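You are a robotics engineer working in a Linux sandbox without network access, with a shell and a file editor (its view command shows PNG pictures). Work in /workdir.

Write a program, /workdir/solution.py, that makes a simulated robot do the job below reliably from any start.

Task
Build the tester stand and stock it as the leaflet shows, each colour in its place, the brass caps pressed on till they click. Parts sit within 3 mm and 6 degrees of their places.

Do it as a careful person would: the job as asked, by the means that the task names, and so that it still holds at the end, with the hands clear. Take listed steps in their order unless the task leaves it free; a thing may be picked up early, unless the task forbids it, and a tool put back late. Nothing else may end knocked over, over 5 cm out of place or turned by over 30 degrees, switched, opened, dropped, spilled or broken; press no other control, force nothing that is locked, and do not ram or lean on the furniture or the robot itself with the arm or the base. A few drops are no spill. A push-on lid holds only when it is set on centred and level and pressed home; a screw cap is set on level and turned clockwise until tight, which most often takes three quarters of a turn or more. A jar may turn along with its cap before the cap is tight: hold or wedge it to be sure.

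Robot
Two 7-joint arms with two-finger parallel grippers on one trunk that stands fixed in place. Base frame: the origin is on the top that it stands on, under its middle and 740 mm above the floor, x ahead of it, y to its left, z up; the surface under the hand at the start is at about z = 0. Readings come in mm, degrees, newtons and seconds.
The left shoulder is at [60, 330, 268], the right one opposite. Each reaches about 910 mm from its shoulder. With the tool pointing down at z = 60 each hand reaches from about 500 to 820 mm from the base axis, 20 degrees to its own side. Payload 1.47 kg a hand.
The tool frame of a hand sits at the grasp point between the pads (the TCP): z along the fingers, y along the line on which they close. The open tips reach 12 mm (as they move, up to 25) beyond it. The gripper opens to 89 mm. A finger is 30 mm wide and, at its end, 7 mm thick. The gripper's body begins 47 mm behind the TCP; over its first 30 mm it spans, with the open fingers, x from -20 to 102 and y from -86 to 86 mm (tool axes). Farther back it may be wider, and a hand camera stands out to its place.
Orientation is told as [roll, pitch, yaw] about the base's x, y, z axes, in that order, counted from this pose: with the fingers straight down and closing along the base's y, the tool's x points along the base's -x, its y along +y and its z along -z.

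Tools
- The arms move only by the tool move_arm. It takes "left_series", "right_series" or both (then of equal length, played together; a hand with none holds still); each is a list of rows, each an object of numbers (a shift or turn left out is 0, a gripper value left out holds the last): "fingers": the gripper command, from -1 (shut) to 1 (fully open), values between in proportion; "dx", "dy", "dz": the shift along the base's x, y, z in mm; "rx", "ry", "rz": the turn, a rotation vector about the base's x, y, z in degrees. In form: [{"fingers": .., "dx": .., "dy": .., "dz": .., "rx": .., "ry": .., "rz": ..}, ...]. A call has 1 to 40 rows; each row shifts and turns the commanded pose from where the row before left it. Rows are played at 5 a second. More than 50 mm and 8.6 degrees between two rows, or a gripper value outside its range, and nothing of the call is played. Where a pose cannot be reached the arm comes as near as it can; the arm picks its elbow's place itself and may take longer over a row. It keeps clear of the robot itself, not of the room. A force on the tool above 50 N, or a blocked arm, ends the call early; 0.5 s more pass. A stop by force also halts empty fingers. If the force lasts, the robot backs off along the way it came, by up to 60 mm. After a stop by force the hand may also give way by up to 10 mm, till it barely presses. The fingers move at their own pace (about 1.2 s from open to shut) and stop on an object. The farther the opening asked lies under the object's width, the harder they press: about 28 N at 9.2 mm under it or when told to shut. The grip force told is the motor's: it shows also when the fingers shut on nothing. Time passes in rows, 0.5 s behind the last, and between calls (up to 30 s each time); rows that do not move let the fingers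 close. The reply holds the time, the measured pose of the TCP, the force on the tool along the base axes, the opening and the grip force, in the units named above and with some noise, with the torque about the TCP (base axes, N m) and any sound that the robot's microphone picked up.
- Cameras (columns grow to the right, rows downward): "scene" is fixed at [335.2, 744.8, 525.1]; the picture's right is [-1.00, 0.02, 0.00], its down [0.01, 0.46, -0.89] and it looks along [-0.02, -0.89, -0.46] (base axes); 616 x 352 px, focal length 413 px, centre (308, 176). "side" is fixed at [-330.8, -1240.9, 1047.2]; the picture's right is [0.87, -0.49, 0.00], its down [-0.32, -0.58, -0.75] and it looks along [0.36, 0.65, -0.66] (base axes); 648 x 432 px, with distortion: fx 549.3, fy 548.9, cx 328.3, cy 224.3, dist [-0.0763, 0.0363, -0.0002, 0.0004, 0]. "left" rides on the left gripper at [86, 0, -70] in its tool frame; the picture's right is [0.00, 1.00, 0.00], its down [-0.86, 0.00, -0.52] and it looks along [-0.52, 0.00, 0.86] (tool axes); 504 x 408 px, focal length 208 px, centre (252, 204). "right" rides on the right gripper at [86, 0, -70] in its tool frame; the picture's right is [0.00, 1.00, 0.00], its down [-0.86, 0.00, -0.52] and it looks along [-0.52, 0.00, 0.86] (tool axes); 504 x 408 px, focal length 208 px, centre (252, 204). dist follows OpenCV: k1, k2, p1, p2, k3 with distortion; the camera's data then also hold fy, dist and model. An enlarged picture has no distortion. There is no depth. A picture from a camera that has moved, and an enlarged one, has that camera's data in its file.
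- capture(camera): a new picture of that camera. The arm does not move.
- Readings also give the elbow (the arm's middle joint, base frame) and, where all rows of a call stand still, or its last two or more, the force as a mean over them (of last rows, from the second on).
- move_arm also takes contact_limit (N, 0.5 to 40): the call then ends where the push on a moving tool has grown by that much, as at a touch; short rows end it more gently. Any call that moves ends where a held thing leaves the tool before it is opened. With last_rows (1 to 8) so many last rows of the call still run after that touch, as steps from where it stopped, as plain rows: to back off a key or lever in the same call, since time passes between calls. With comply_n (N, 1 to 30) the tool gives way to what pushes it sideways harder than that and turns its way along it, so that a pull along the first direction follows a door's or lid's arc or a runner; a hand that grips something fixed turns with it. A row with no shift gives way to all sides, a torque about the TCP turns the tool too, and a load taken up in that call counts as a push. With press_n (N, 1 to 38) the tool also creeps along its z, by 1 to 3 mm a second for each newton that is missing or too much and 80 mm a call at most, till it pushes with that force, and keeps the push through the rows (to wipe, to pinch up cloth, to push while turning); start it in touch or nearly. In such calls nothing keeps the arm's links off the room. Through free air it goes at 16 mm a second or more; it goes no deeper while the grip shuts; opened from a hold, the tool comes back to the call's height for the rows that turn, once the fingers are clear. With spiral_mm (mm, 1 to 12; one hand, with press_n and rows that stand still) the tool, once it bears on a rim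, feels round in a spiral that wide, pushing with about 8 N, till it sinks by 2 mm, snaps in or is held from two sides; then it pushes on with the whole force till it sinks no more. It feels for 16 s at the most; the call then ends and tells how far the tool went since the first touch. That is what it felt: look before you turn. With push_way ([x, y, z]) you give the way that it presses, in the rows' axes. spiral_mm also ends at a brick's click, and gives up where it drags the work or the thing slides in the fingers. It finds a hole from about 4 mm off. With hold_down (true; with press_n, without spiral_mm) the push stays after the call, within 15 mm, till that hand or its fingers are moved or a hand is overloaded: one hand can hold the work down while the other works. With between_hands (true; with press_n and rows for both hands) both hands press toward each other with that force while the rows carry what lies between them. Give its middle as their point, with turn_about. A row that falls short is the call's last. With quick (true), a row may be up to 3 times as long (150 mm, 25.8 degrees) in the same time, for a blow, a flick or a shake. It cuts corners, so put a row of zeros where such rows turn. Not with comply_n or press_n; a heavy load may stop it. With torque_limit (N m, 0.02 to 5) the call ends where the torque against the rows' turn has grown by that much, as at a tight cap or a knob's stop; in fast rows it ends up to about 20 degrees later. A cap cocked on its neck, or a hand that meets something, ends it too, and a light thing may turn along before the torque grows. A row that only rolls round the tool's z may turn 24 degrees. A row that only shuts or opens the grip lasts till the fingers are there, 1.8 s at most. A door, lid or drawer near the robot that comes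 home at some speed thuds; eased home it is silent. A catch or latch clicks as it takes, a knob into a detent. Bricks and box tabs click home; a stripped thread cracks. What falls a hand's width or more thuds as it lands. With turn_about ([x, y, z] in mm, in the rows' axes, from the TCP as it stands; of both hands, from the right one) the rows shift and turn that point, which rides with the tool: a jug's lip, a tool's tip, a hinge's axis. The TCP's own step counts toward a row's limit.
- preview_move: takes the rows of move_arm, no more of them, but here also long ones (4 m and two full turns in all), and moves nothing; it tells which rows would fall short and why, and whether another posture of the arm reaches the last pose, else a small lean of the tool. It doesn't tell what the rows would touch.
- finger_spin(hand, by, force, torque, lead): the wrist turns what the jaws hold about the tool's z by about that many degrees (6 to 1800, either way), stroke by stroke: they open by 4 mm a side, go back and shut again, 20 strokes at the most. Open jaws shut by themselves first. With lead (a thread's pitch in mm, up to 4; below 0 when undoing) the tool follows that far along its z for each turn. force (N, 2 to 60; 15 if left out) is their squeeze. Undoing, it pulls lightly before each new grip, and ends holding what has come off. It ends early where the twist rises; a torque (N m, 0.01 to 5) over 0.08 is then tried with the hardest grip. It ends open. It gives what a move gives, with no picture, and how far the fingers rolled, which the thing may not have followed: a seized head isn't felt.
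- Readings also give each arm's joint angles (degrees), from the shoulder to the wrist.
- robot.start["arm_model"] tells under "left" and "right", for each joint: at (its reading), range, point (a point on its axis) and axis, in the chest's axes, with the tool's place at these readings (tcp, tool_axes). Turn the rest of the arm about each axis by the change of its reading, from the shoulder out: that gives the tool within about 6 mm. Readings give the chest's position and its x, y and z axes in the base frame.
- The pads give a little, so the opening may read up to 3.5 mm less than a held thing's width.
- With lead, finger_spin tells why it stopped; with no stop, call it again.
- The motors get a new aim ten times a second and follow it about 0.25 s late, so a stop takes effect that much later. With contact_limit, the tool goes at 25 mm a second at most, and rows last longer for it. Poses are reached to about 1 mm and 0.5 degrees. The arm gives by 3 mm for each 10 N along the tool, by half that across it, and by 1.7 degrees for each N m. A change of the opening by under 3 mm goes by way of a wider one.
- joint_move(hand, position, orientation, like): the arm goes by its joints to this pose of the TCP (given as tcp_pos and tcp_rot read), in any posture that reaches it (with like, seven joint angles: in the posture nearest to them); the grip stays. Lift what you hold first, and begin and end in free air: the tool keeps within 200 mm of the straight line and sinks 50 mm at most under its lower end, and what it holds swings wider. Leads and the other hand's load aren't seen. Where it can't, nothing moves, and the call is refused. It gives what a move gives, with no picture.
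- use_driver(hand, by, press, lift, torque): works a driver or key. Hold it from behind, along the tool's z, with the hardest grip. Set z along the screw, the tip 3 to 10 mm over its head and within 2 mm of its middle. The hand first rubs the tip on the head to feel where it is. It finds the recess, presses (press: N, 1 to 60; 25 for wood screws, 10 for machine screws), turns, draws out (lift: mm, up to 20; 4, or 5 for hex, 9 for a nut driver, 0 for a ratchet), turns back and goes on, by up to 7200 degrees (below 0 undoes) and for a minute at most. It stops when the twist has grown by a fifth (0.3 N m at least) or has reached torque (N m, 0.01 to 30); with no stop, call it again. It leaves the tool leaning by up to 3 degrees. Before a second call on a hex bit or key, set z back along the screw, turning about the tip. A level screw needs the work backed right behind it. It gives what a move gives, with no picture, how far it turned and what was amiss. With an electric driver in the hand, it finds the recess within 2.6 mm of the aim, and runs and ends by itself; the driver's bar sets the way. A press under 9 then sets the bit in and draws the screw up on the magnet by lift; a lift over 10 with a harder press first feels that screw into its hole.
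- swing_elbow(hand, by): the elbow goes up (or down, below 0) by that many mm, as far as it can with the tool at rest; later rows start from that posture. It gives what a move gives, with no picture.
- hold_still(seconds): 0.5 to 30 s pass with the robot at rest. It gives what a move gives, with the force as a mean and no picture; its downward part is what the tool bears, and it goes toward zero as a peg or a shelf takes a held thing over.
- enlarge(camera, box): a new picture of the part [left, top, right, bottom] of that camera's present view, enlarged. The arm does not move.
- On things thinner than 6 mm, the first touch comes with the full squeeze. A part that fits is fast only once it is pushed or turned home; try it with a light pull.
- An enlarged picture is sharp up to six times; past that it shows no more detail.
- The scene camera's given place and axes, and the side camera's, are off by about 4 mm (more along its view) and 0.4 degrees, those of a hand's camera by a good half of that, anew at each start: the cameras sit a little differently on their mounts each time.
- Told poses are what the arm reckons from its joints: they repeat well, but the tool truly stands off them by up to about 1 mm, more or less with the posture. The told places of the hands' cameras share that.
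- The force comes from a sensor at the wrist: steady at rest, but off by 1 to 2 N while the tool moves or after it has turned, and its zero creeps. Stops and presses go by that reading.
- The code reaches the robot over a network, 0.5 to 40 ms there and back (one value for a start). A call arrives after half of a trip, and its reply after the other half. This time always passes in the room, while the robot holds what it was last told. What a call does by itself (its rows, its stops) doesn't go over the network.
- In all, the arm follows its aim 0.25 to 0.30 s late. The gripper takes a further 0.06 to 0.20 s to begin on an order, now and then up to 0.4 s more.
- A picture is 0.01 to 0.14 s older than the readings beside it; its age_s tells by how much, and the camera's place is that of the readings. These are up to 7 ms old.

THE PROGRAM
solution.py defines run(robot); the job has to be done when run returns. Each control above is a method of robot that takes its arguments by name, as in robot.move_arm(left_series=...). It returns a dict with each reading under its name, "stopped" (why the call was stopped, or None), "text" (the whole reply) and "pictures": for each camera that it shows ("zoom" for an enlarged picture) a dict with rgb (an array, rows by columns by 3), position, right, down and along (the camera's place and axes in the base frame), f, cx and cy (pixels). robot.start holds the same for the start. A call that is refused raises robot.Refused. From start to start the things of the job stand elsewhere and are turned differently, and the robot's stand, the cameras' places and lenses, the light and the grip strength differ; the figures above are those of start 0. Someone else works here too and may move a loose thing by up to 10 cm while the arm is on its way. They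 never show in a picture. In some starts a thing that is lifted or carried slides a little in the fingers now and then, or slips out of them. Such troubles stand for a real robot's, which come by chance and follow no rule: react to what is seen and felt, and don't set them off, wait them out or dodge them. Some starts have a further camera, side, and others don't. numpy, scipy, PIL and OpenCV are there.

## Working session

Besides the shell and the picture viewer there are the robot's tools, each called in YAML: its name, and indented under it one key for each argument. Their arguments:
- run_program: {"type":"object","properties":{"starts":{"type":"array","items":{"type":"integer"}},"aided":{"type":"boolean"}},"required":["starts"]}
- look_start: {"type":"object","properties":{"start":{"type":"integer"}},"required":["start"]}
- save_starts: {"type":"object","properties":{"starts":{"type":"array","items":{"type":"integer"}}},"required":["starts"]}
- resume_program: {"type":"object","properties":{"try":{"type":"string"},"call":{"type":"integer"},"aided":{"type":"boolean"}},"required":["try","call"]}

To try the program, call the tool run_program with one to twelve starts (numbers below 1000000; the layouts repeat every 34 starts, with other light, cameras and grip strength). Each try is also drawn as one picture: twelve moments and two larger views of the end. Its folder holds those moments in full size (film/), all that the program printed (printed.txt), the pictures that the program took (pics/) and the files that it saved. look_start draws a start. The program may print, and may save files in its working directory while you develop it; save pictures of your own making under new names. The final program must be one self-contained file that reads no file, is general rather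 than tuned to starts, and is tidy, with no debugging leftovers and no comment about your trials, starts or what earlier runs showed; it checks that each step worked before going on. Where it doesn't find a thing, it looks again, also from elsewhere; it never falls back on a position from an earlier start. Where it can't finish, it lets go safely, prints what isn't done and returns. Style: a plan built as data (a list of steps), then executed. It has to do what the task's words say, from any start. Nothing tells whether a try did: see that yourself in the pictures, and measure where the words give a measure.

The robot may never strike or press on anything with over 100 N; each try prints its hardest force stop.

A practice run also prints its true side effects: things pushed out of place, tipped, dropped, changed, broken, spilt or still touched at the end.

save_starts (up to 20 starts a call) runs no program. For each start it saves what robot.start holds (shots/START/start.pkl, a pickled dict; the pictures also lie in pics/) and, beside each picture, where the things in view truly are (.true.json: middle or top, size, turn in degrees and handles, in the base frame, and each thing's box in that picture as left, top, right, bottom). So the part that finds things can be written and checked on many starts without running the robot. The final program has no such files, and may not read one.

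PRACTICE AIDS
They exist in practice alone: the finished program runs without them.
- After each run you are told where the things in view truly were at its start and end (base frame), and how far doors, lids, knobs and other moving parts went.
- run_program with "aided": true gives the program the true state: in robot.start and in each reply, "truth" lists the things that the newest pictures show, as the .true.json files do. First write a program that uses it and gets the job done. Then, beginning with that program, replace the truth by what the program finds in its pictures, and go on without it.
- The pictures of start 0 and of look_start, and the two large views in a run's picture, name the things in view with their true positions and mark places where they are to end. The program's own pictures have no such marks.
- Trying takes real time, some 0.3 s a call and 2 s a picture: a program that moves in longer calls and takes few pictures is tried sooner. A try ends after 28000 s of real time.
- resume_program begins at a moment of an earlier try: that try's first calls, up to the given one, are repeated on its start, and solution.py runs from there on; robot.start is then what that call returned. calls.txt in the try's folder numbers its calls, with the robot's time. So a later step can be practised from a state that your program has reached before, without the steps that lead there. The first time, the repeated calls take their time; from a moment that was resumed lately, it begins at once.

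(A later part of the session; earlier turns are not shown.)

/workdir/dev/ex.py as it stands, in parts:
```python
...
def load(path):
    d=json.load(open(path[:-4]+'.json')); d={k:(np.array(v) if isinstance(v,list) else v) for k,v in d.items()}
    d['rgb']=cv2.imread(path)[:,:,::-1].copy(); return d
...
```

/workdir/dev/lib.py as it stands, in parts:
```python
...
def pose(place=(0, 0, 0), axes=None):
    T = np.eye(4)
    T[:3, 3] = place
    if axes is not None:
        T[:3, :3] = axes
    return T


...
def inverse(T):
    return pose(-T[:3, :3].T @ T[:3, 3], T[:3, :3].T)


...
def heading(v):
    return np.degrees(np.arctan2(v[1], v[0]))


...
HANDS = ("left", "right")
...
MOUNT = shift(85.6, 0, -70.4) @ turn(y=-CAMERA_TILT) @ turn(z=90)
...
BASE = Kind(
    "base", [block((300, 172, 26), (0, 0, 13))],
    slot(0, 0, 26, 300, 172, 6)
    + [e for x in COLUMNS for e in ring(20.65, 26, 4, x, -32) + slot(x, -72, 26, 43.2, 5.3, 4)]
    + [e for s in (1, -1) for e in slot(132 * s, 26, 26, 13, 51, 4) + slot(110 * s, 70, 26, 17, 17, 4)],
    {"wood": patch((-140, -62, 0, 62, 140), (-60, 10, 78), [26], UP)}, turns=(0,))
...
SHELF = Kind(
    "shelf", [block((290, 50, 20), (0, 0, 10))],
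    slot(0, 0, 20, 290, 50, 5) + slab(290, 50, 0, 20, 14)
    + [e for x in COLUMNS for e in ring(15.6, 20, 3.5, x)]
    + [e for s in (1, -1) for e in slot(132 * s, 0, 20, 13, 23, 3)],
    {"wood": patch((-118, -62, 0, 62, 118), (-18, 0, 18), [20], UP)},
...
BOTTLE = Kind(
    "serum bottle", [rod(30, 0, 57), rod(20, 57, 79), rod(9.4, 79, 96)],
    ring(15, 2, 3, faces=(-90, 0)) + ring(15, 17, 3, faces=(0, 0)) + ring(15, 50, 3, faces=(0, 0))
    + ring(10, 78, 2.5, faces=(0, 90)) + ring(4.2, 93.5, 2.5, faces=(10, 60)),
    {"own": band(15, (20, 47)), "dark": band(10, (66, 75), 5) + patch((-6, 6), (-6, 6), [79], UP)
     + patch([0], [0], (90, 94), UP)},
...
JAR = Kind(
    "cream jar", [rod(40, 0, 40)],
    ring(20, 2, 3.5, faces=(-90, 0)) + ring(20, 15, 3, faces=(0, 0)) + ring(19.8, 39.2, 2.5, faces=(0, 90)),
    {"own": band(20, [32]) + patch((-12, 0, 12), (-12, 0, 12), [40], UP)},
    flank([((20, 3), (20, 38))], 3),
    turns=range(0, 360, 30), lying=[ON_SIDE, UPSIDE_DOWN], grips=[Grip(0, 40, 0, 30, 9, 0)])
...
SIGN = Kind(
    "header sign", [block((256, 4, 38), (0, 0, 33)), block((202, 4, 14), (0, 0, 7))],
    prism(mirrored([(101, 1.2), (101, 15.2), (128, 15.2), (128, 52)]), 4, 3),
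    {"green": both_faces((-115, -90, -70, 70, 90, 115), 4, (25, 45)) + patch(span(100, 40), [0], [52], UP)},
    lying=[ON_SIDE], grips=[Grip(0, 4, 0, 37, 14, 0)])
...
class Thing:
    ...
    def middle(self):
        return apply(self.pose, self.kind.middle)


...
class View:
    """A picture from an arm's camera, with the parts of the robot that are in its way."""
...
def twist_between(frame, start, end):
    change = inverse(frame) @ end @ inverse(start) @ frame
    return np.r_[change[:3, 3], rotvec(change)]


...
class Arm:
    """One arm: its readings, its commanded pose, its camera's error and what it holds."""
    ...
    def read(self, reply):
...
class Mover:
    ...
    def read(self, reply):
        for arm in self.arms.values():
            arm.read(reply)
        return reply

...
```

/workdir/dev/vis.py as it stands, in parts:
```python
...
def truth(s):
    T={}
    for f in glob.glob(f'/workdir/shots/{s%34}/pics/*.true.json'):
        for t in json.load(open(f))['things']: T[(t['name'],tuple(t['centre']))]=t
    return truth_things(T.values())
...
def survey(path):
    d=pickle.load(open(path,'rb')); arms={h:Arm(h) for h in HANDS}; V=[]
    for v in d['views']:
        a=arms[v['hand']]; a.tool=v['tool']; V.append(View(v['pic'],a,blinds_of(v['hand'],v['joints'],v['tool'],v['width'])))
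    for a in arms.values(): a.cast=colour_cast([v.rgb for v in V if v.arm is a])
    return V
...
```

```bash
cd /workdir && cat src/e_motion.py dev/mock.py dev/vis.py dev/t1.py dev/survey_main.py
```

```text
# ---------------------------------------------------------------- moving

CRUISE = 120.0


class Setback(Exception):
    """A step did not work out and has to be planned afresh."""


class Arm:
    """One arm: its readings, its commanded pose, its camera's error and what it holds."""

    def __init__(self, hand):
        self.hand = hand
        self.mount, self.cast = np.eye(4), np.ones(3)
        self.aim = self.load = self.hold = None

    def read(self, reply):
        def value(name):
            return np.array(reply[f"{self.hand}_{name}"], float)

        attitude = Rotation.from_euler("xyz", value("tcp_rot"), degrees=True).as_matrix()
        self.tool = pose(value("tcp_pos"), attitude) @ DOWN
        self.joints, self.force = value("joint angles"), value("force")
        self.width, self.squeeze = float(value("width")), float(value("grasp_force"))
        if self.aim is None or max(gap(self.aim, self.tool)) > 2.5:
            self.aim = self.tool
        if self.load:
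            self.load.pose = self.tool @ self.hold

    def body(self):
        """Balls that fill the hand and its load, in the tool frame."""
        balls = hand_balls(self.width)
        return np.vstack([balls, carried(self.hold, self.load.kind.balls)]) if self.load else balls

    def limbs(self):
        return np.vstack(link_balls(self.hand, link_poses(self.hand, self.joints)))

    def balls(self):
        return np.vstack([self.limbs(), carried(self.tool, self.body())])


class Mover:
    """Moves the two arms among the things that are known to stand on the table."""

    def __init__(self, robot):
        self.robot = robot
        self.arms = {hand: Arm(hand) for hand in HANDS}
        self.things = []
        self.random = np.random.default_rng(0)
        self.read(robot.start)

    def read(self, reply):
        for arm in self.arms.values():
            arm.read(reply)
        return reply

    def other(self, arm):
        return self.arms[HANDS[arm.hand == HANDS[0]]]

    def solids(self, *but):
        held = [arm.load for arm in self.arms.values()]
        return [solid for thing in self.things if thing.pose is not None
                and thing not in but and thing not in held for solid in thing.solids()]

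    def arm_room(self, arm, joints, body, solids, others=None):
        """Room to spare for the links in each posture, also to the robot itself."""
        links = link_poses(arm.hand, joints)
        limbs, tool = link_balls(arm.hand, links), carried(links[-1], body)
        moving = np.concatenate(limbs[1:], -2)
        far_end = np.concatenate([moving, tool], -2)
        others = self.other(arm).balls() if others is None else others
        return np.min([room(moving, solids + [TABLE, WALL]) - 20, room(moving, MAST) - 25,
                       self_room(limbs, tool) - 32, ball_room(far_end, others) - 35], 0)

    def leeway(self, arm, joints, floor):
        """Room to spare in each posture for an arm on its way."""
        body, solids = arm.body(), self.solids()
        tool = carried(link_poses(arm.hand, joints)[-1], body)
        return np.min([self.arm_room(arm, joints, body, solids),
                       room(tool, solids + MAST + [WALL]) - 30,
                       (tool[..., 2] - tool[..., 3]).min(-1) - floor], 0)

    def open_way(self, arm, a, b, spare, floor):
        """Whether the joints can go straight from a to b; `spare` is the leeway at both ends."""
        count = int(np.clip(np.abs((b - a) * [1, 1, 1, 0.8, 0.5, 0.5, 0.3]).sum() / 3, 3, 60))
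        joints = np.linspace(a, b, count + 1)
        path = link_poses(arm.hand, joints)[-1][:, :3, 3]
        bulge = np.linalg.norm(path - np.linspace(path[0], path[-1], count + 1), axis=1).max()
        if bulge > 150 or path[:, 2].min() < min(path[0, 2], path[-1, 2]) - 35:
            return False
        from_ends = np.abs(joints[:, None] - [a, b]).max(-1)
        needed = np.minimum(np.min(spare + from_ends / 4, 1), 0) - 2
        return all((self.leeway(arm, joints[part], floor) >= needed[part]).all()
                   for part in (slice(2, None, 4), np.arange(count + 1) % 4 != 2))

    def nearest_posture(self, arm, tool, like):
        joints = postures(arm.hand, tool, 2.0)
        return joints[np.argmin(((joints - like) ** 2).sum(1))] if len(joints) else None

    def stopovers(self, arm, goal, count):
        """Postures that a way round things may lead through."""
        out = [PARKED]
        for end in (arm.joints, goal):
            tool = link_poses(arm.hand, end)[-1]
            out += [self.nearest_posture(arm, shift(z=lift) @ tool, end) for lift in (50, 110, 190, 280)]
        out = [joints for joints in out if joints is not None]
        pairs = np.array(out + [arm.joints, goal])[self.random.integers(len(out) + 2, size=(2, count))]
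        share = self.random.random((count, 1))
        scatter = self.random.normal(size=(count, 7)) * self.random.uniform(0, 40, (count, 1))
        mixed = pairs[0] * share + pairs[1] * (1 - share) + scatter
        return np.vstack([out, mixed[joint_slack(mixed) > 4]])

    def route(self, arm, goal, floor):
        """The postures along a short free way to the goal."""
        nodes = np.array([arm.joints, goal])
        spare = self.leeway(arm, nodes, floor)
        tested = {}
        for count in (0, 40, 150, 400):
            if count:
                extra = self.stopovers(arm, goal, count)
                leeway = self.leeway(arm, extra, floor)
                nodes, spare = np.vstack([nodes, extra[leeway > 0]]), np.r_[spare, leeway[leeway > 0]]
            change = np.abs(nodes[:, None] - nodes)
            cost = 45 + change.max(-1) + change[..., :6].sum(-1) / 2
            cost[change[..., :6].max(-1) > 110] = np.inf
            for _ in range(count + 2):
                for pair, free in tested.items():
                    if not free:
                        cost[pair] = cost[pair[::-1]] = np.inf
                before = dijkstra(cost, indices=0, return_predecessors=True)[1]
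                if before[1] < 0:
                    break
                chain = [1]
                while chain[0]:
                    chain.insert(0, before[chain[0]])
                for a, b in zip(chain, chain[1:]):
                    if (a, b) not in tested:
                        tested[a, b] = self.open_way(arm, nodes[a], nodes[b], spare[[a, b]], floor)
                    if not tested[a, b]:
                        break
                else:
                    return nodes[chain[1:]]
        raise Setback(f"no free way for the {arm.hand} arm")

    def swing(self, arm, joints, splits=2):
        tool = link_poses(arm.hand, joints)[-1]
        attitude = Rotation.from_matrix((tool @ DOWN)[:3, :3]).as_euler("xyz", degrees=True)
        try:
            reply = self.robot.joint_move(hand=arm.hand, position=tool[:3, 3].tolist(),
                                          orientation=attitude.tolist(), like=joints.tolist())
        except self.robot.Refused:
            if not splits:
                raise Setback(f"the {arm.hand} arm refused a move") from None
            self.swing(arm, (arm.joints + joints) / 2, splits - 1)
            return self.swing(arm, joints, splits - 1)
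        arm.aim = tool
        if self.read(reply)["stopped"]:
            raise Setback(f"the {arm.hand} arm was stopped: {reply['stopped']}")

    def travel(self, arm, goal, floor=CRUISE):
        """Takes the arm to a posture, with hand and load above the loose things."""
        if np.abs(arm.joints - goal).max() > 1:
            for joints in self.route(arm, goal, floor):
                self.swing(arm, joints)

    def park(self, arm):
        if np.abs(arm.joints - PARKED).max() > 12:
            self.travel(arm, PARKED)

    def play(self, arm, rows, **options):
        reply = self.robot.move_arm(**{f"{arm.hand}_series": rows}, **options)
        self.read(reply)
        if reply["stopped"] or "press_n" in options:
            arm.aim = arm.tool
        return reply

    def glide(self, arm, tool, step=30.0, **options):
        """Takes the tool straight to a pose; tells whether it got there without a stop."""
        change = np.r_[tool[:3, 3] - arm.aim[:3, 3], rotvec(tool @ inverse(arm.aim))]
        count = max(np.linalg.norm(change[:3]) / step, np.linalg.norm(change[3:]) / 7, 1)
        count = min(int(np.ceil(count)), 40)
        row = dict(zip(("dx", "dy", "dz", "rx", "ry", "rz"), (change / count).tolist()))
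        arm.aim = tool
        return not self.play(arm, [row] * count, **options)["stopped"]

    def fingers(self, arm, width):
        self.play(arm, [{"fingers": float(np.clip(2 * width / OPEN - 1, -1, 1))}])


import sys,pickle; sys.path[:0]=['/workdir/dev','/workdir']
from lib import *
class Mock:
    class Refused(Exception): pass
    def __init__(s,n):
        s.start=pickle.load(open(f'/workdir/shots/{n}/start.pkl','rb')); s.st=dict(s.start); s.n=0
    def set(s,h,q):
        T=link_poses(h,q)[-1]
        s.st[h+'_tcp_pos']=T[:3,3].tolist(); s.st[h+'_tcp_rot']=Rotation.from_matrix((T@DOWN)[:3,:3]).as_euler('xyz',degrees=True).tolist(); s.st[h+'_joint angles']=list(q); s.n+=1
        return dict(s.st)
    def joint_move(s,hand,position,orientation,like): return s.set(hand,np.array(like))
    def capture(s,camera): return dict(pictures={camera:s.start['pictures'][camera]})
    def enlarge(s,camera,box): return dict(pictures={'zoom':s.start['pictures'][camera]})
import sys,pickle,json,glob,time; sys.path[:0]=['/workdir/dev','/workdir']
from lib import *
from mont import mont
KN={'tester stand base':BASE,'shelf cheek':CHEEK,'forked post':POST,'bottle shelf':SHELF,'header sign':SIGN,'serum tester':BOTTLE,'cream tester':JAR,'name plate':PLATE}
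def truth_things(lst):
    out=[]
    for t in lst:
        n=t['name']; col=None
        if n.split()[0] in COLOURS: col,n=n.split(' ',1)
        if n not in KN: continue
        th=Thing(KN[n],col); th.tilt=t['tilt']; th.pose=shift(*t['centre'])@turn(z=t['yaw'])@pose(-th.kind.middle); out.append(th)
    return out
def truth(s):
    T={}
    for f in glob.glob(f'/workdir/shots/{s%34}/pics/*.true.json'):
        for t in json.load(open(f))['things']: T[(t['name'],tuple(t['centre']))]=t
    return truth_things(T.values())
def blinds_of(hand,joints,tool,width):
    b=placed(tool,hand_solids(width))+MAST
    for h in HANDS:
        for x in np.vstack(link_balls(h,link_poses(h,joints[h]))): b.append(block([1.8*x[3]]*3,x[:3]))
    return b
def survey(path):
    d=pickle.load(open(path,'rb')); arms={h:Arm(h) for h in HANDS}; V=[]
    for v in d['views']:
        a=arms[v['hand']]; a.tool=v['tool']; V.append(View(v['pic'],a,blinds_of(v['hand'],v['joints'],v['tool'],v['width'])))
    for a in arms.values(): a.cast=colour_cast([v.rgb for v in V if v.arm is a])
    return V
def draw(view,things,scale=1,gain=1.3,crop=None,colour=(0,0,255)):
    im=cv2.resize(np.clip(view.rgb[:,:,::-1]*gain,0,255).astype(np.uint8),None,fx=scale,fy=scale,interpolation=cv2.INTER_CUBIC); c=None
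    for th in things:
        if th.pose is None: continue
        f=Sight(view).matches(th.kind,th.pose,2)
        if f is None: continue
        uv=(view.pixels(apply(inverse(view.camera()),f.points))+0.5)*scale; c=uv.mean(0)
        for u,v in uv.astype(int): im[v:v+(2 if scale>2 else 1),u:u+(2 if scale>2 else 1)]=colour
    if crop and c is not None:
        im=cv2.copyMakeBorder(im,crop,crop,crop,crop,0); u,v=c.astype(int); im=im[v:v+2*crop,u:u+2*crop]
    return im
from vis import *
rnd=np.random.default_rng(0)
for s in map(int,sys.argv[1:]):
    V=survey(f'runs/013_start{s}/survey.pkl'); T=truth(s); print(s,[v.arm.cast.round(2) for v in V[::4]])
    found=[]
    for th,n,coarse in [(Thing(LEAFLET),12000,8),(Thing(BASE),12000,7),(Thing(RACK),6000,8),(Thing(BOARD),6000,8),(Thing(SHELF),12000,6)]+[(Thing(k,c),3000,4) for k in (JAR,BOTTLE) for c in COLOURS]+[(Thing(CAP),3000,3),(Thing(CAP),3000,3)]:
        t=time.process_time()
        S=[Sight(v,[x for f in found if f.kind not in(BOARD,RACK) for x in f.solids()]) for v in V]
        G=guesses(th,S,(0,9) if th.kind.grips else (0,),n,rnd)
        sig=np.array([50,50,5,30,30,30.]) if th.kind.grips else np.array([50,50,1,.3,.3,30.])
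        B=narrow(th,G,S,coarse,sig,None,rnd)
        F=[refine(th,b,S,b,central(th.kind,b[None])[0],sig) for b in B[:3]]
        F.sort(key=lambda f:-(f.edges+.4*f.paint)); f=F[0]; th.pose=f.pose; found.append(th)
        tr=[x for x in T if x.kind is th.kind and x.colour==th.colour]
        print('  %-20s'%th,th.middle().round(),'yaw %4.0f tilt %3.0f'%(heading(f.pose[:3,0]),angle(f.pose[:3,2],UP)),' '.join('%.2f/%.2f'%(f.edges,f.paint) for f in F),'%.1fs'%(time.process_time()-t),(th.middle()-tr[0].middle()).round() if tr else '',tr[0].tilt if tr else '')
    mont([draw(v,found) for v in V],4)
import pickle, time
def cam_pose(x,y,z,yaw):
    return shift(x,y,z) @ turn(z=yaw) @ turn(y=CAMERA_TILT) @ DOWN @ shift(*-MOUNT[:3,3])
def run(robot):
    LOG=open('log.txt','w')
    m=Mover(robot); out=[]; t0=time.time()
    class Th:
        pose=np.eye(4)
        def solids(s): return [block((500,1800,245),(550,0,122))]
    m.things=[Th()]
    for hand in HANDS: 
        try: m.park(m.arms[hand])
        except Setback as e: print(e)
    scene=robot.capture(camera='scene')['pictures']['scene']
    for hand in HANDS:
        arm=m.arms[hand]; s=SIDE[hand]
        for y,o in ((520,1),(270,1),(400,-1),(130,-1)):
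            T=cam_pose(330,s*y,470,90*s*o)
            Q=postures(hand,T); c=strain(hand,Q)+np.abs(Q-arm.joints).max(1)/200+100*(m.leeway(arm,Q,CRUISE)<0)
            q=Q[np.argmin(c)]; t=time.process_time(); R=m.route(arm,q,CRUISE); t=time.process_time()-t
            for j in R: m.swing(arm,j)
            print(file=LOG,*(hand,y,o,q.round(),len(R),'cost %.1f cpu %.2f'%(c.min(),t),'dq %.1f'%np.abs(arm.joints-q).max()))
            p=robot.enlarge(camera=hand,box=[84,0,420,272])['pictures']['zoom']
            out.append(dict(hand=hand,pic=p,joints={h:a.joints for h,a in m.arms.items()},tool=arm.tool,width=arm.width))
        m.park(arm)
    pickle.dump(dict(views=out,scene=scene),open('survey.pkl','wb'))
    print('real',t0%1000,time.time()%1000)
```

View /workdir/start0/pics/000_scene.png

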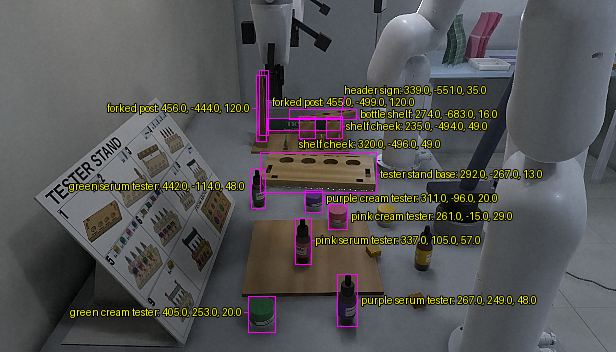

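View /workdir/m.png

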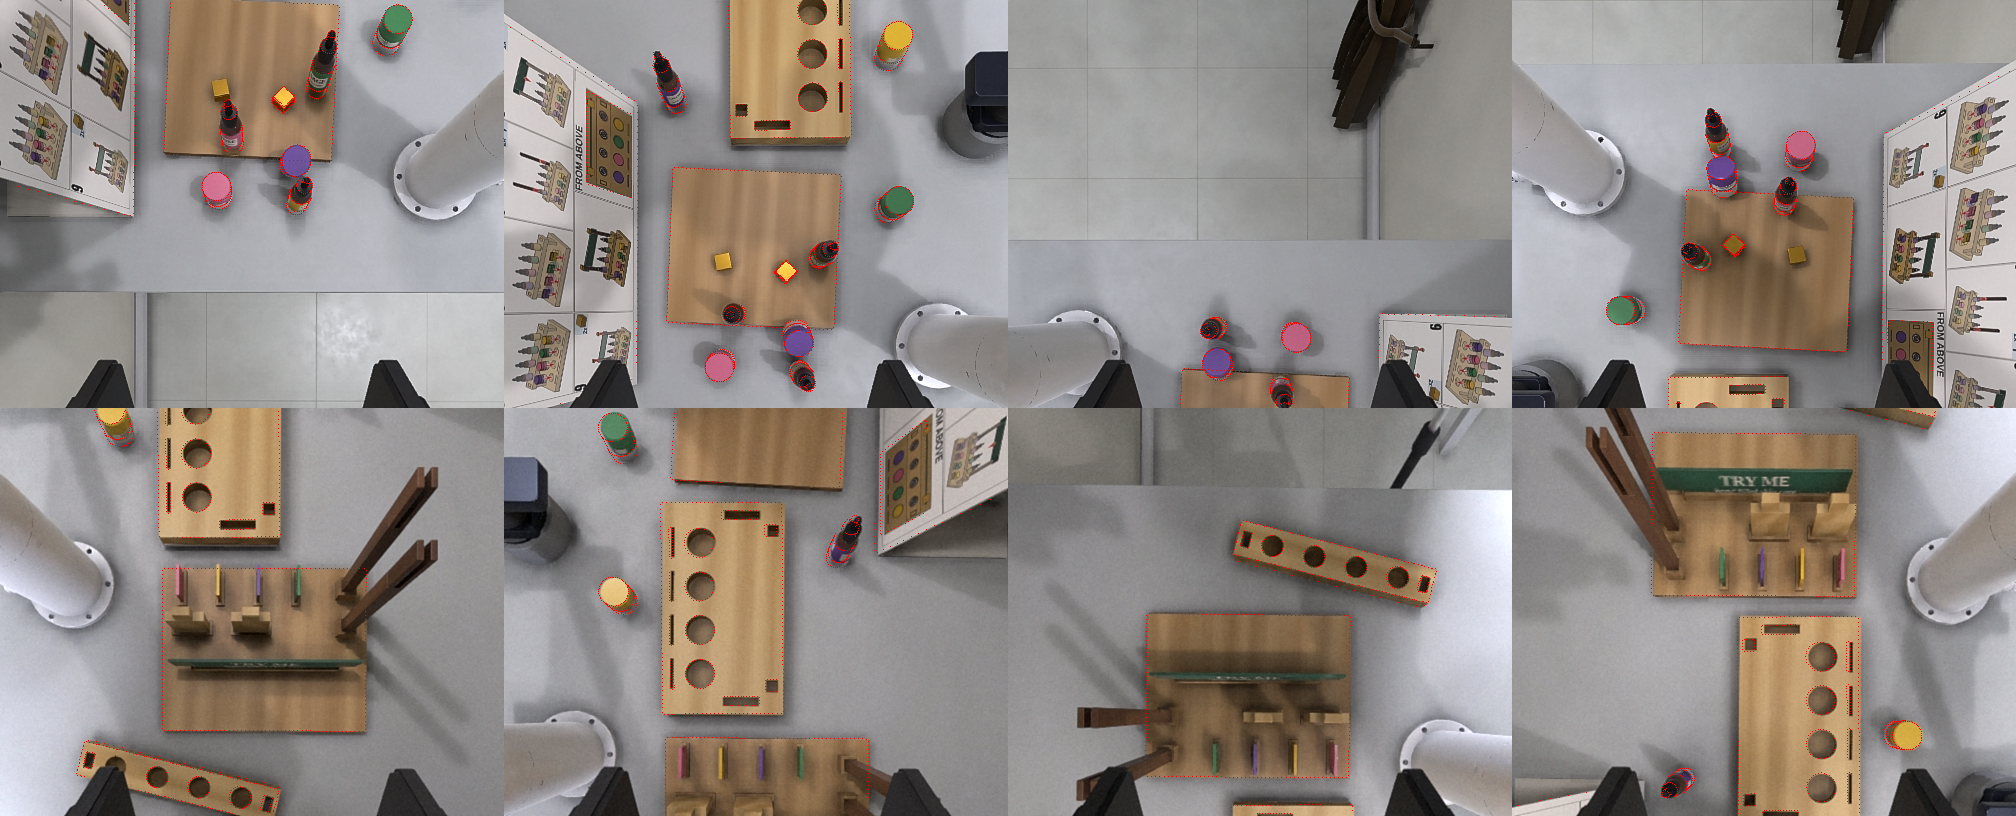

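```bash
cd /workdir && cat mont.py && python3 - <<'E'
import sys; sys.path[:0]=['dev']
from vis import *
for s in range(20):
    T=truth(s)
    b=[t for t in T if t.kind is BASE][0]
    print(s,'base',b.middle()[:2].round(),round(heading(b.pose[:3,0])),'|',' '.join('%s%s(%d,%d,%d%s)'%((t.colour or '')[:2],t.kind.name.split()[-1][:2],*t.middle(),' t%d'%t.tilt if t.tilt>2 else '') for t in T if t.kind in (JAR,BOTTLE,SHELF,SIGN)))
E
```

```text
import cv2, numpy as np, sys, glob
def mont(fs, cols=3, out='/workdir/m.png', rot=False, gain=1.0, scale=1.0, label=True):
    ims=[cv2.imread(f) if isinstance(f,str) else f for f in fs]
    if rot: ims=[np.ascontiguousarray(i[::-1,::-1]) for i in ims]
    if gain!=1: ims=[np.clip(i*gain,0,255).astype(np.uint8) for i in ims]
    if scale!=1: ims=[cv2.resize(i,None,fx=scale,fy=scale,interpolation=cv2.INTER_AREA if scale<1 else cv2.INTER_CUBIC) for i in ims]
    if label:
        for i,f in zip(ims,fs):
            if isinstance(f,str): cv2.putText(i,f.split('/')[-1][:-4],(3,13),0,0.45,(0,255,255),1)
    H=max(i.shape[0] for i in ims);W=max(i.shape[1] for i in ims)
    ims=[cv2.copyMakeBorder(i,0,H-i.shape[0],0,W-i.shape[1],0) for i in ims]
    while len(ims)%cols: ims.append(np.zeros_like(ims[0]))
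    cv2.imwrite(out,np.vstack([np.hstack(ims[i:i+cols]) for i in range(0,len(ims),cols)]))
if __name__=='__main__':
    import argparse
    a=argparse.ArgumentParser(); a.add_argument('f',nargs='+'); a.add_argument('-c',type=int,default=3); a.add_argument('-r',action='store_true'); a.add_argument('-g',type=float,default=1); a.add_argument('-s',type=float,default=1); a.add_argument('-o',default='/workdir/m.png')
    a=a.parse_args(); mont(a.f,a.c,a.o,a.r,a.g,a.s)
0 base [ 292. -267.] -7 | sh(274,-683,16 t4) si(339,-551,35) pubo(267,249,48) puja(311,-96,20) pibo(337,105,57) pija(261,-15,29) grbo(442,-114,48) grja(405,253,20)
1 base [ 280. -220.] -90 | sh(402,-681,16 t5) si(345,-550,35) pubo(117,65,48) puja(142,-38,20) pibo(330,288,48) pija(406,-26,29) grbo(66,-88,48) grja(347,157,29)
2 base [ 415. -183.] 179 | sh(378,-636,10) si(345,-450,35) pubo(211,158,57) puja(118,193,20) pibo(234,262,57) pija(132,-61,20) grbo(191,90,57) grja(429,144,29)
3 base [ 222. -107.] -95 | sh(215,-515,19) si(312,-454,35) pubo(155,196,57) puja(34,167,20) pibo(418,354,15 t90) pija(377,-111,20) grbo(438,-185,48) grja(243,174,29)
4 base [228. -71.] -92 | sh(283,-575,15 t3) si(294,-406,35) pubo(274,229,57) puja(92,76,20) pibo(334,334,57) pija(270,304,29) grbo(348,173,57) grja(196,302,29)
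5 base [ 262. -122.] -90 | sh(377,-566,17 t5) si(345,-450,35) pubo(328,198,57) puja(225,415,20) pibo(353,357,48) pija(367,95,29) grbo(561,-168,48) grja(140,75,20)
6 base [ 274. -233.] -93 | sh(367,-616,19) si(345,-550,35) pubo(233,51,57) puja(137,196,20) pibo(98,126,48) pija(121,-29,20) grbo(416,-166,48) grja(302,29,29)
7 base [ 219. -110.] 8 | sh(382,-543,19) si(338,-451,35) pubo(495,190,39 t54) puja(357,68,29) pibo(378,135,57) pija(523,-121,20) grbo(424,-18,48) grja(343,344,20)
8 base [270. 184.] -93 | sh(434,-328,10) si(345,-150,35) pubo(223,407,57) puja(141,555,20) pibo(405,202,48) pija(378,519,29) grbo(472,678,48) grja(237,509,29)
9 base [ 276. -108.] -90 | sh(311,-556,17 t9) si(345,-450,35) pubo(542,-120,48) puja(276,359,20) pibo(364,369,15 t90) pija(46,88,20) grbo(317,205,57) grja(439,20,20)
10 base [ 280. -120.] -90 | sh(441,-578,17 t4) si(352,-453,35) pubo(146,35,48) puja(209,131,29) pibo(406,352,48) pija(434,22,20 t90) grbo(417,-179,48) grja(363,280,29)
11 base [ 506. -273.] -9 | sh(240,-691,15 t13) si(343,-551,35) pubo(396,86,57) puja(147,81,20) pibo(485,172,43 t46) pija(154,-131,20) grbo(249,138,57) grja(364,140,29)
12 base [237. -28.] 139 | sh(285,-482,15 t6) si(345,-350,35) pubo(398,466,48) puja(208,349,29) pibo(315,279,57) pija(273,177,29) grbo(538,-19,48) grja(282,461,20)
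13 base [ 280. -120.] -90 | sh(222,-618,10) si(345,-450,35) pubo(448,-35,48) puja(271,315,25 t21) pibo(360,281,57) pija(381,355,20) grbo(237,199,57) grja(131,125,20)
14 base [ 265. -124.] -92 | sh(406,-556,17 t9) si(345,-450,35) pubo(362,354,48) puja(412,175,29) pibo(353,252,57) pija(333,127,29) grbo(119,209,48) grja(249,367,20)
15 base [280. -20.] -90 | sh(420,-447,19 t7) si(345,-350,35) pubo(117,95,48) puja(327,355,29) pibo(410,247,57) pija(146,274,20) grbo(425,-31,48) grja(318,226,29)
16 base [276. -86.] -90 | sh(288,-453,19) si(345,-400,35) pubo(130,113,48) puja(157,283,20) pibo(209,155,57) pija(294,471,20) grbo(427,-183,48) grja(108,51,20)
17 base [ 433. -158.] -177 | sh(416,-553,18 t7) si(363,-453,35) pubo(302,10,48) puja(433,261,29) pibo(141,140,48) pija(9,-101,20) grbo(127,-2,48) grja(439,52,25 t21)
18 base [ 282. -124.] -84 | sh(349,-598,16 t4) si(345,-450,35) pubo(488,-152,48) puja(401,147,29) pibo(374,243,57) pija(137,-72,20) grbo(370,83,57) grja(439,-38,20)
19 base [280. -20.] -90 | sh(427,-464,17 t8) si(345,-350,35) pubo(102,164,48) puja(297,229,29) pibo(409,255,57) pija(121,-61,20) grbo(184,446,48) grja(218,189,29)
```

```bash
cd /workdir && python3 - <<'E'
import sys; sys.path[:0]=['dev']
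from vis import *
np.set_printoptions(suppress=True,precision=2,linewidth=160)
for s in (0,1,2,5,9,14,19):
    st=pickle.load(open(f'shots/{s}/start.pkl','rb'))
    o=[]
    for h in HANDS:
        a=Arm(h); a.read(st); p=st['pictures'][h]; v=View(p,a,[])
        o+=[twist_between(np.eye(4),np.eye(4),inverse(MOUNT)@inverse(a.tool)@v.told),p['f'],p['cx'],p['cy'],p['rgb'].shape]
    print(s,*o,list(st['pictures']))
V=survey('runs/013_start3/survey.pkl')
for v in V[:3]: print(twist_between(np.eye(4),np.eye(4),inverse(MOUNT)@inverse(v.tool)@v.told),v.f,v.centre,v.size)
print([k for k in st])
E
tail -5 runs/013_start3/calls.txt | cut -c1-200; cat runs/013_start3/log.txt
```

```text
0 [-0.1  -0.46 -0.98 -0.04 -0.02  0.15] 208.2 252.0 204.0 (408, 504, 3) [-0.32 -0.94  0.02 -0.02  0.04  0.11] 208.2 252.0 204.0 (408, 504, 3) ['scene', 'right', 'left', 'side']
1 [-0.53  0.56 -0.25 -0.05 -0.08  0.08] 208.2 252.0 204.0 (408, 504, 3) [-0.6  -0.07  0.89 -0.05 -0.    0.11] 208.2 252.0 204.0 (408, 504, 3) ['scene', 'right', 'left', 'side']
2 [-0.45  0.12 -0.39 -0.08 -0.13  0.05] 208.2 252.0 204.0 (408, 504, 3) [-0.3  -0.4   0.46 -0.01 -0.05 -0.01] 208.2 252.0 204.0 (408, 504, 3) ['scene', 'right', 'left', 'side']
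5 [-0.1  -0.32 -1.01 -0.02  0.02  0.03] 208.2 252.0 204.0 (408, 504, 3) [ 0.15 -0.77  0.06  0.01  0.01  0.07] 208.2 252.0 204.0 (408, 504, 3) ['scene', 'right', 'left', 'side']
9 [ 0.6   0.29 -0.24 -0.06  0.02 -0.06] 208.2 252.0 204.0 (408, 504, 3) [ 0.4  -0.    0.58 -0.04  0.05 -0.06] 208.2 252.0 204.0 (408, 504, 3) ['scene', 'right', 'left', 'side']
14 [-0.35  0.77 -0.12 -0.11 -0.04  0.13] 208.2 252.0 204.0 (408, 504, 3) [-0.6  -0.56  0.77 -0.09 -0.06  0.06] 208.2 252.0 204.0 (408, 504, 3) ['scene', 'right', 'left', 'side']
19 [-0.53  0.63 -0.03 -0.09 -0.    0.04] 208.2 252.0 204.0 (408, 504, 3) [-0.7  -0.75  0.42 -0.12 -0.02 -0.03] 208.2 252.0 204.0 (408, 504, 3) ['scene', 'right', 'left', 'side']
[-0.4  -0.66 -0.41  0.02  0.14 -0.07] 312.4 [251.5 305.5] [504 408]
[-0.38 -0.48 -0.37 -0.01  0.17 -0.02] 312.4 [251.5 305.5] [504 408]
[ 0.54  0.13 -0.7  -0.06 -0.07  0.04] 312.4 [251.5 305.5] [504 408]
['stopped', 'text', 't', 'left_tcp_pos', 'left_tcp_rot', 'left_force', 'left_ft_torque', 'left_width', 'left_grasp_force', 'left_joint angles', 'left_elbow', 'right_tcp_pos', 'right_tcp_rot', 'right_force', 'right_ft_torque', 'right_width', 'right_grasp_force', 'right_joint angles', 'right_elbow', 'chest position', 'chest axes', 'pictures', 'arm_model']
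21 36.5 s enlarge
22 38.7 s joint_move
23 38.8 s enlarge
24 41.9 s joint_move
25 44.6 s joint_move
left 520 1 [ -33.   -5.  -20.  101.   18.  109. -140.] 1 cost 0.8 cpu 0.01 dq 0.2
left 270 1 [ -25.  -36.    2.  130.   30.   99. -112.] 1 cost 0.3 cpu 0.01 dq 2.9
left 400 -1 [ 17. -37.   2. 131. -28.  96. 108.] 1 cost 1.2 cpu 0.01 dq 2.8
left 130 -1 [ 14.  -4.  39.  99. -17. 109. 140.] 1 cost 0.4 cpu 0.01 dq 5.7
right 520 1 [ -33.   -5.  -20.  101.   18.  109. -140.] 1 cost 0.8 cpu 0.01 dq 7.8
right 270 1 [ -25.  -36.    2.  130.   30.   99. -112.] 1 cost 0.3 cpu 0.01 dq 1.2
right 400 -1 [ 17. -37.   2. 131. -28.  96. 108.] 1 cost 1.2 cpu 0.01 dq 2.6
right 130 -1 [ 14.  -4.  39.  99. -17. 109. 140.] 1 cost 0.4 cpu 0.01 dq 5.6
```

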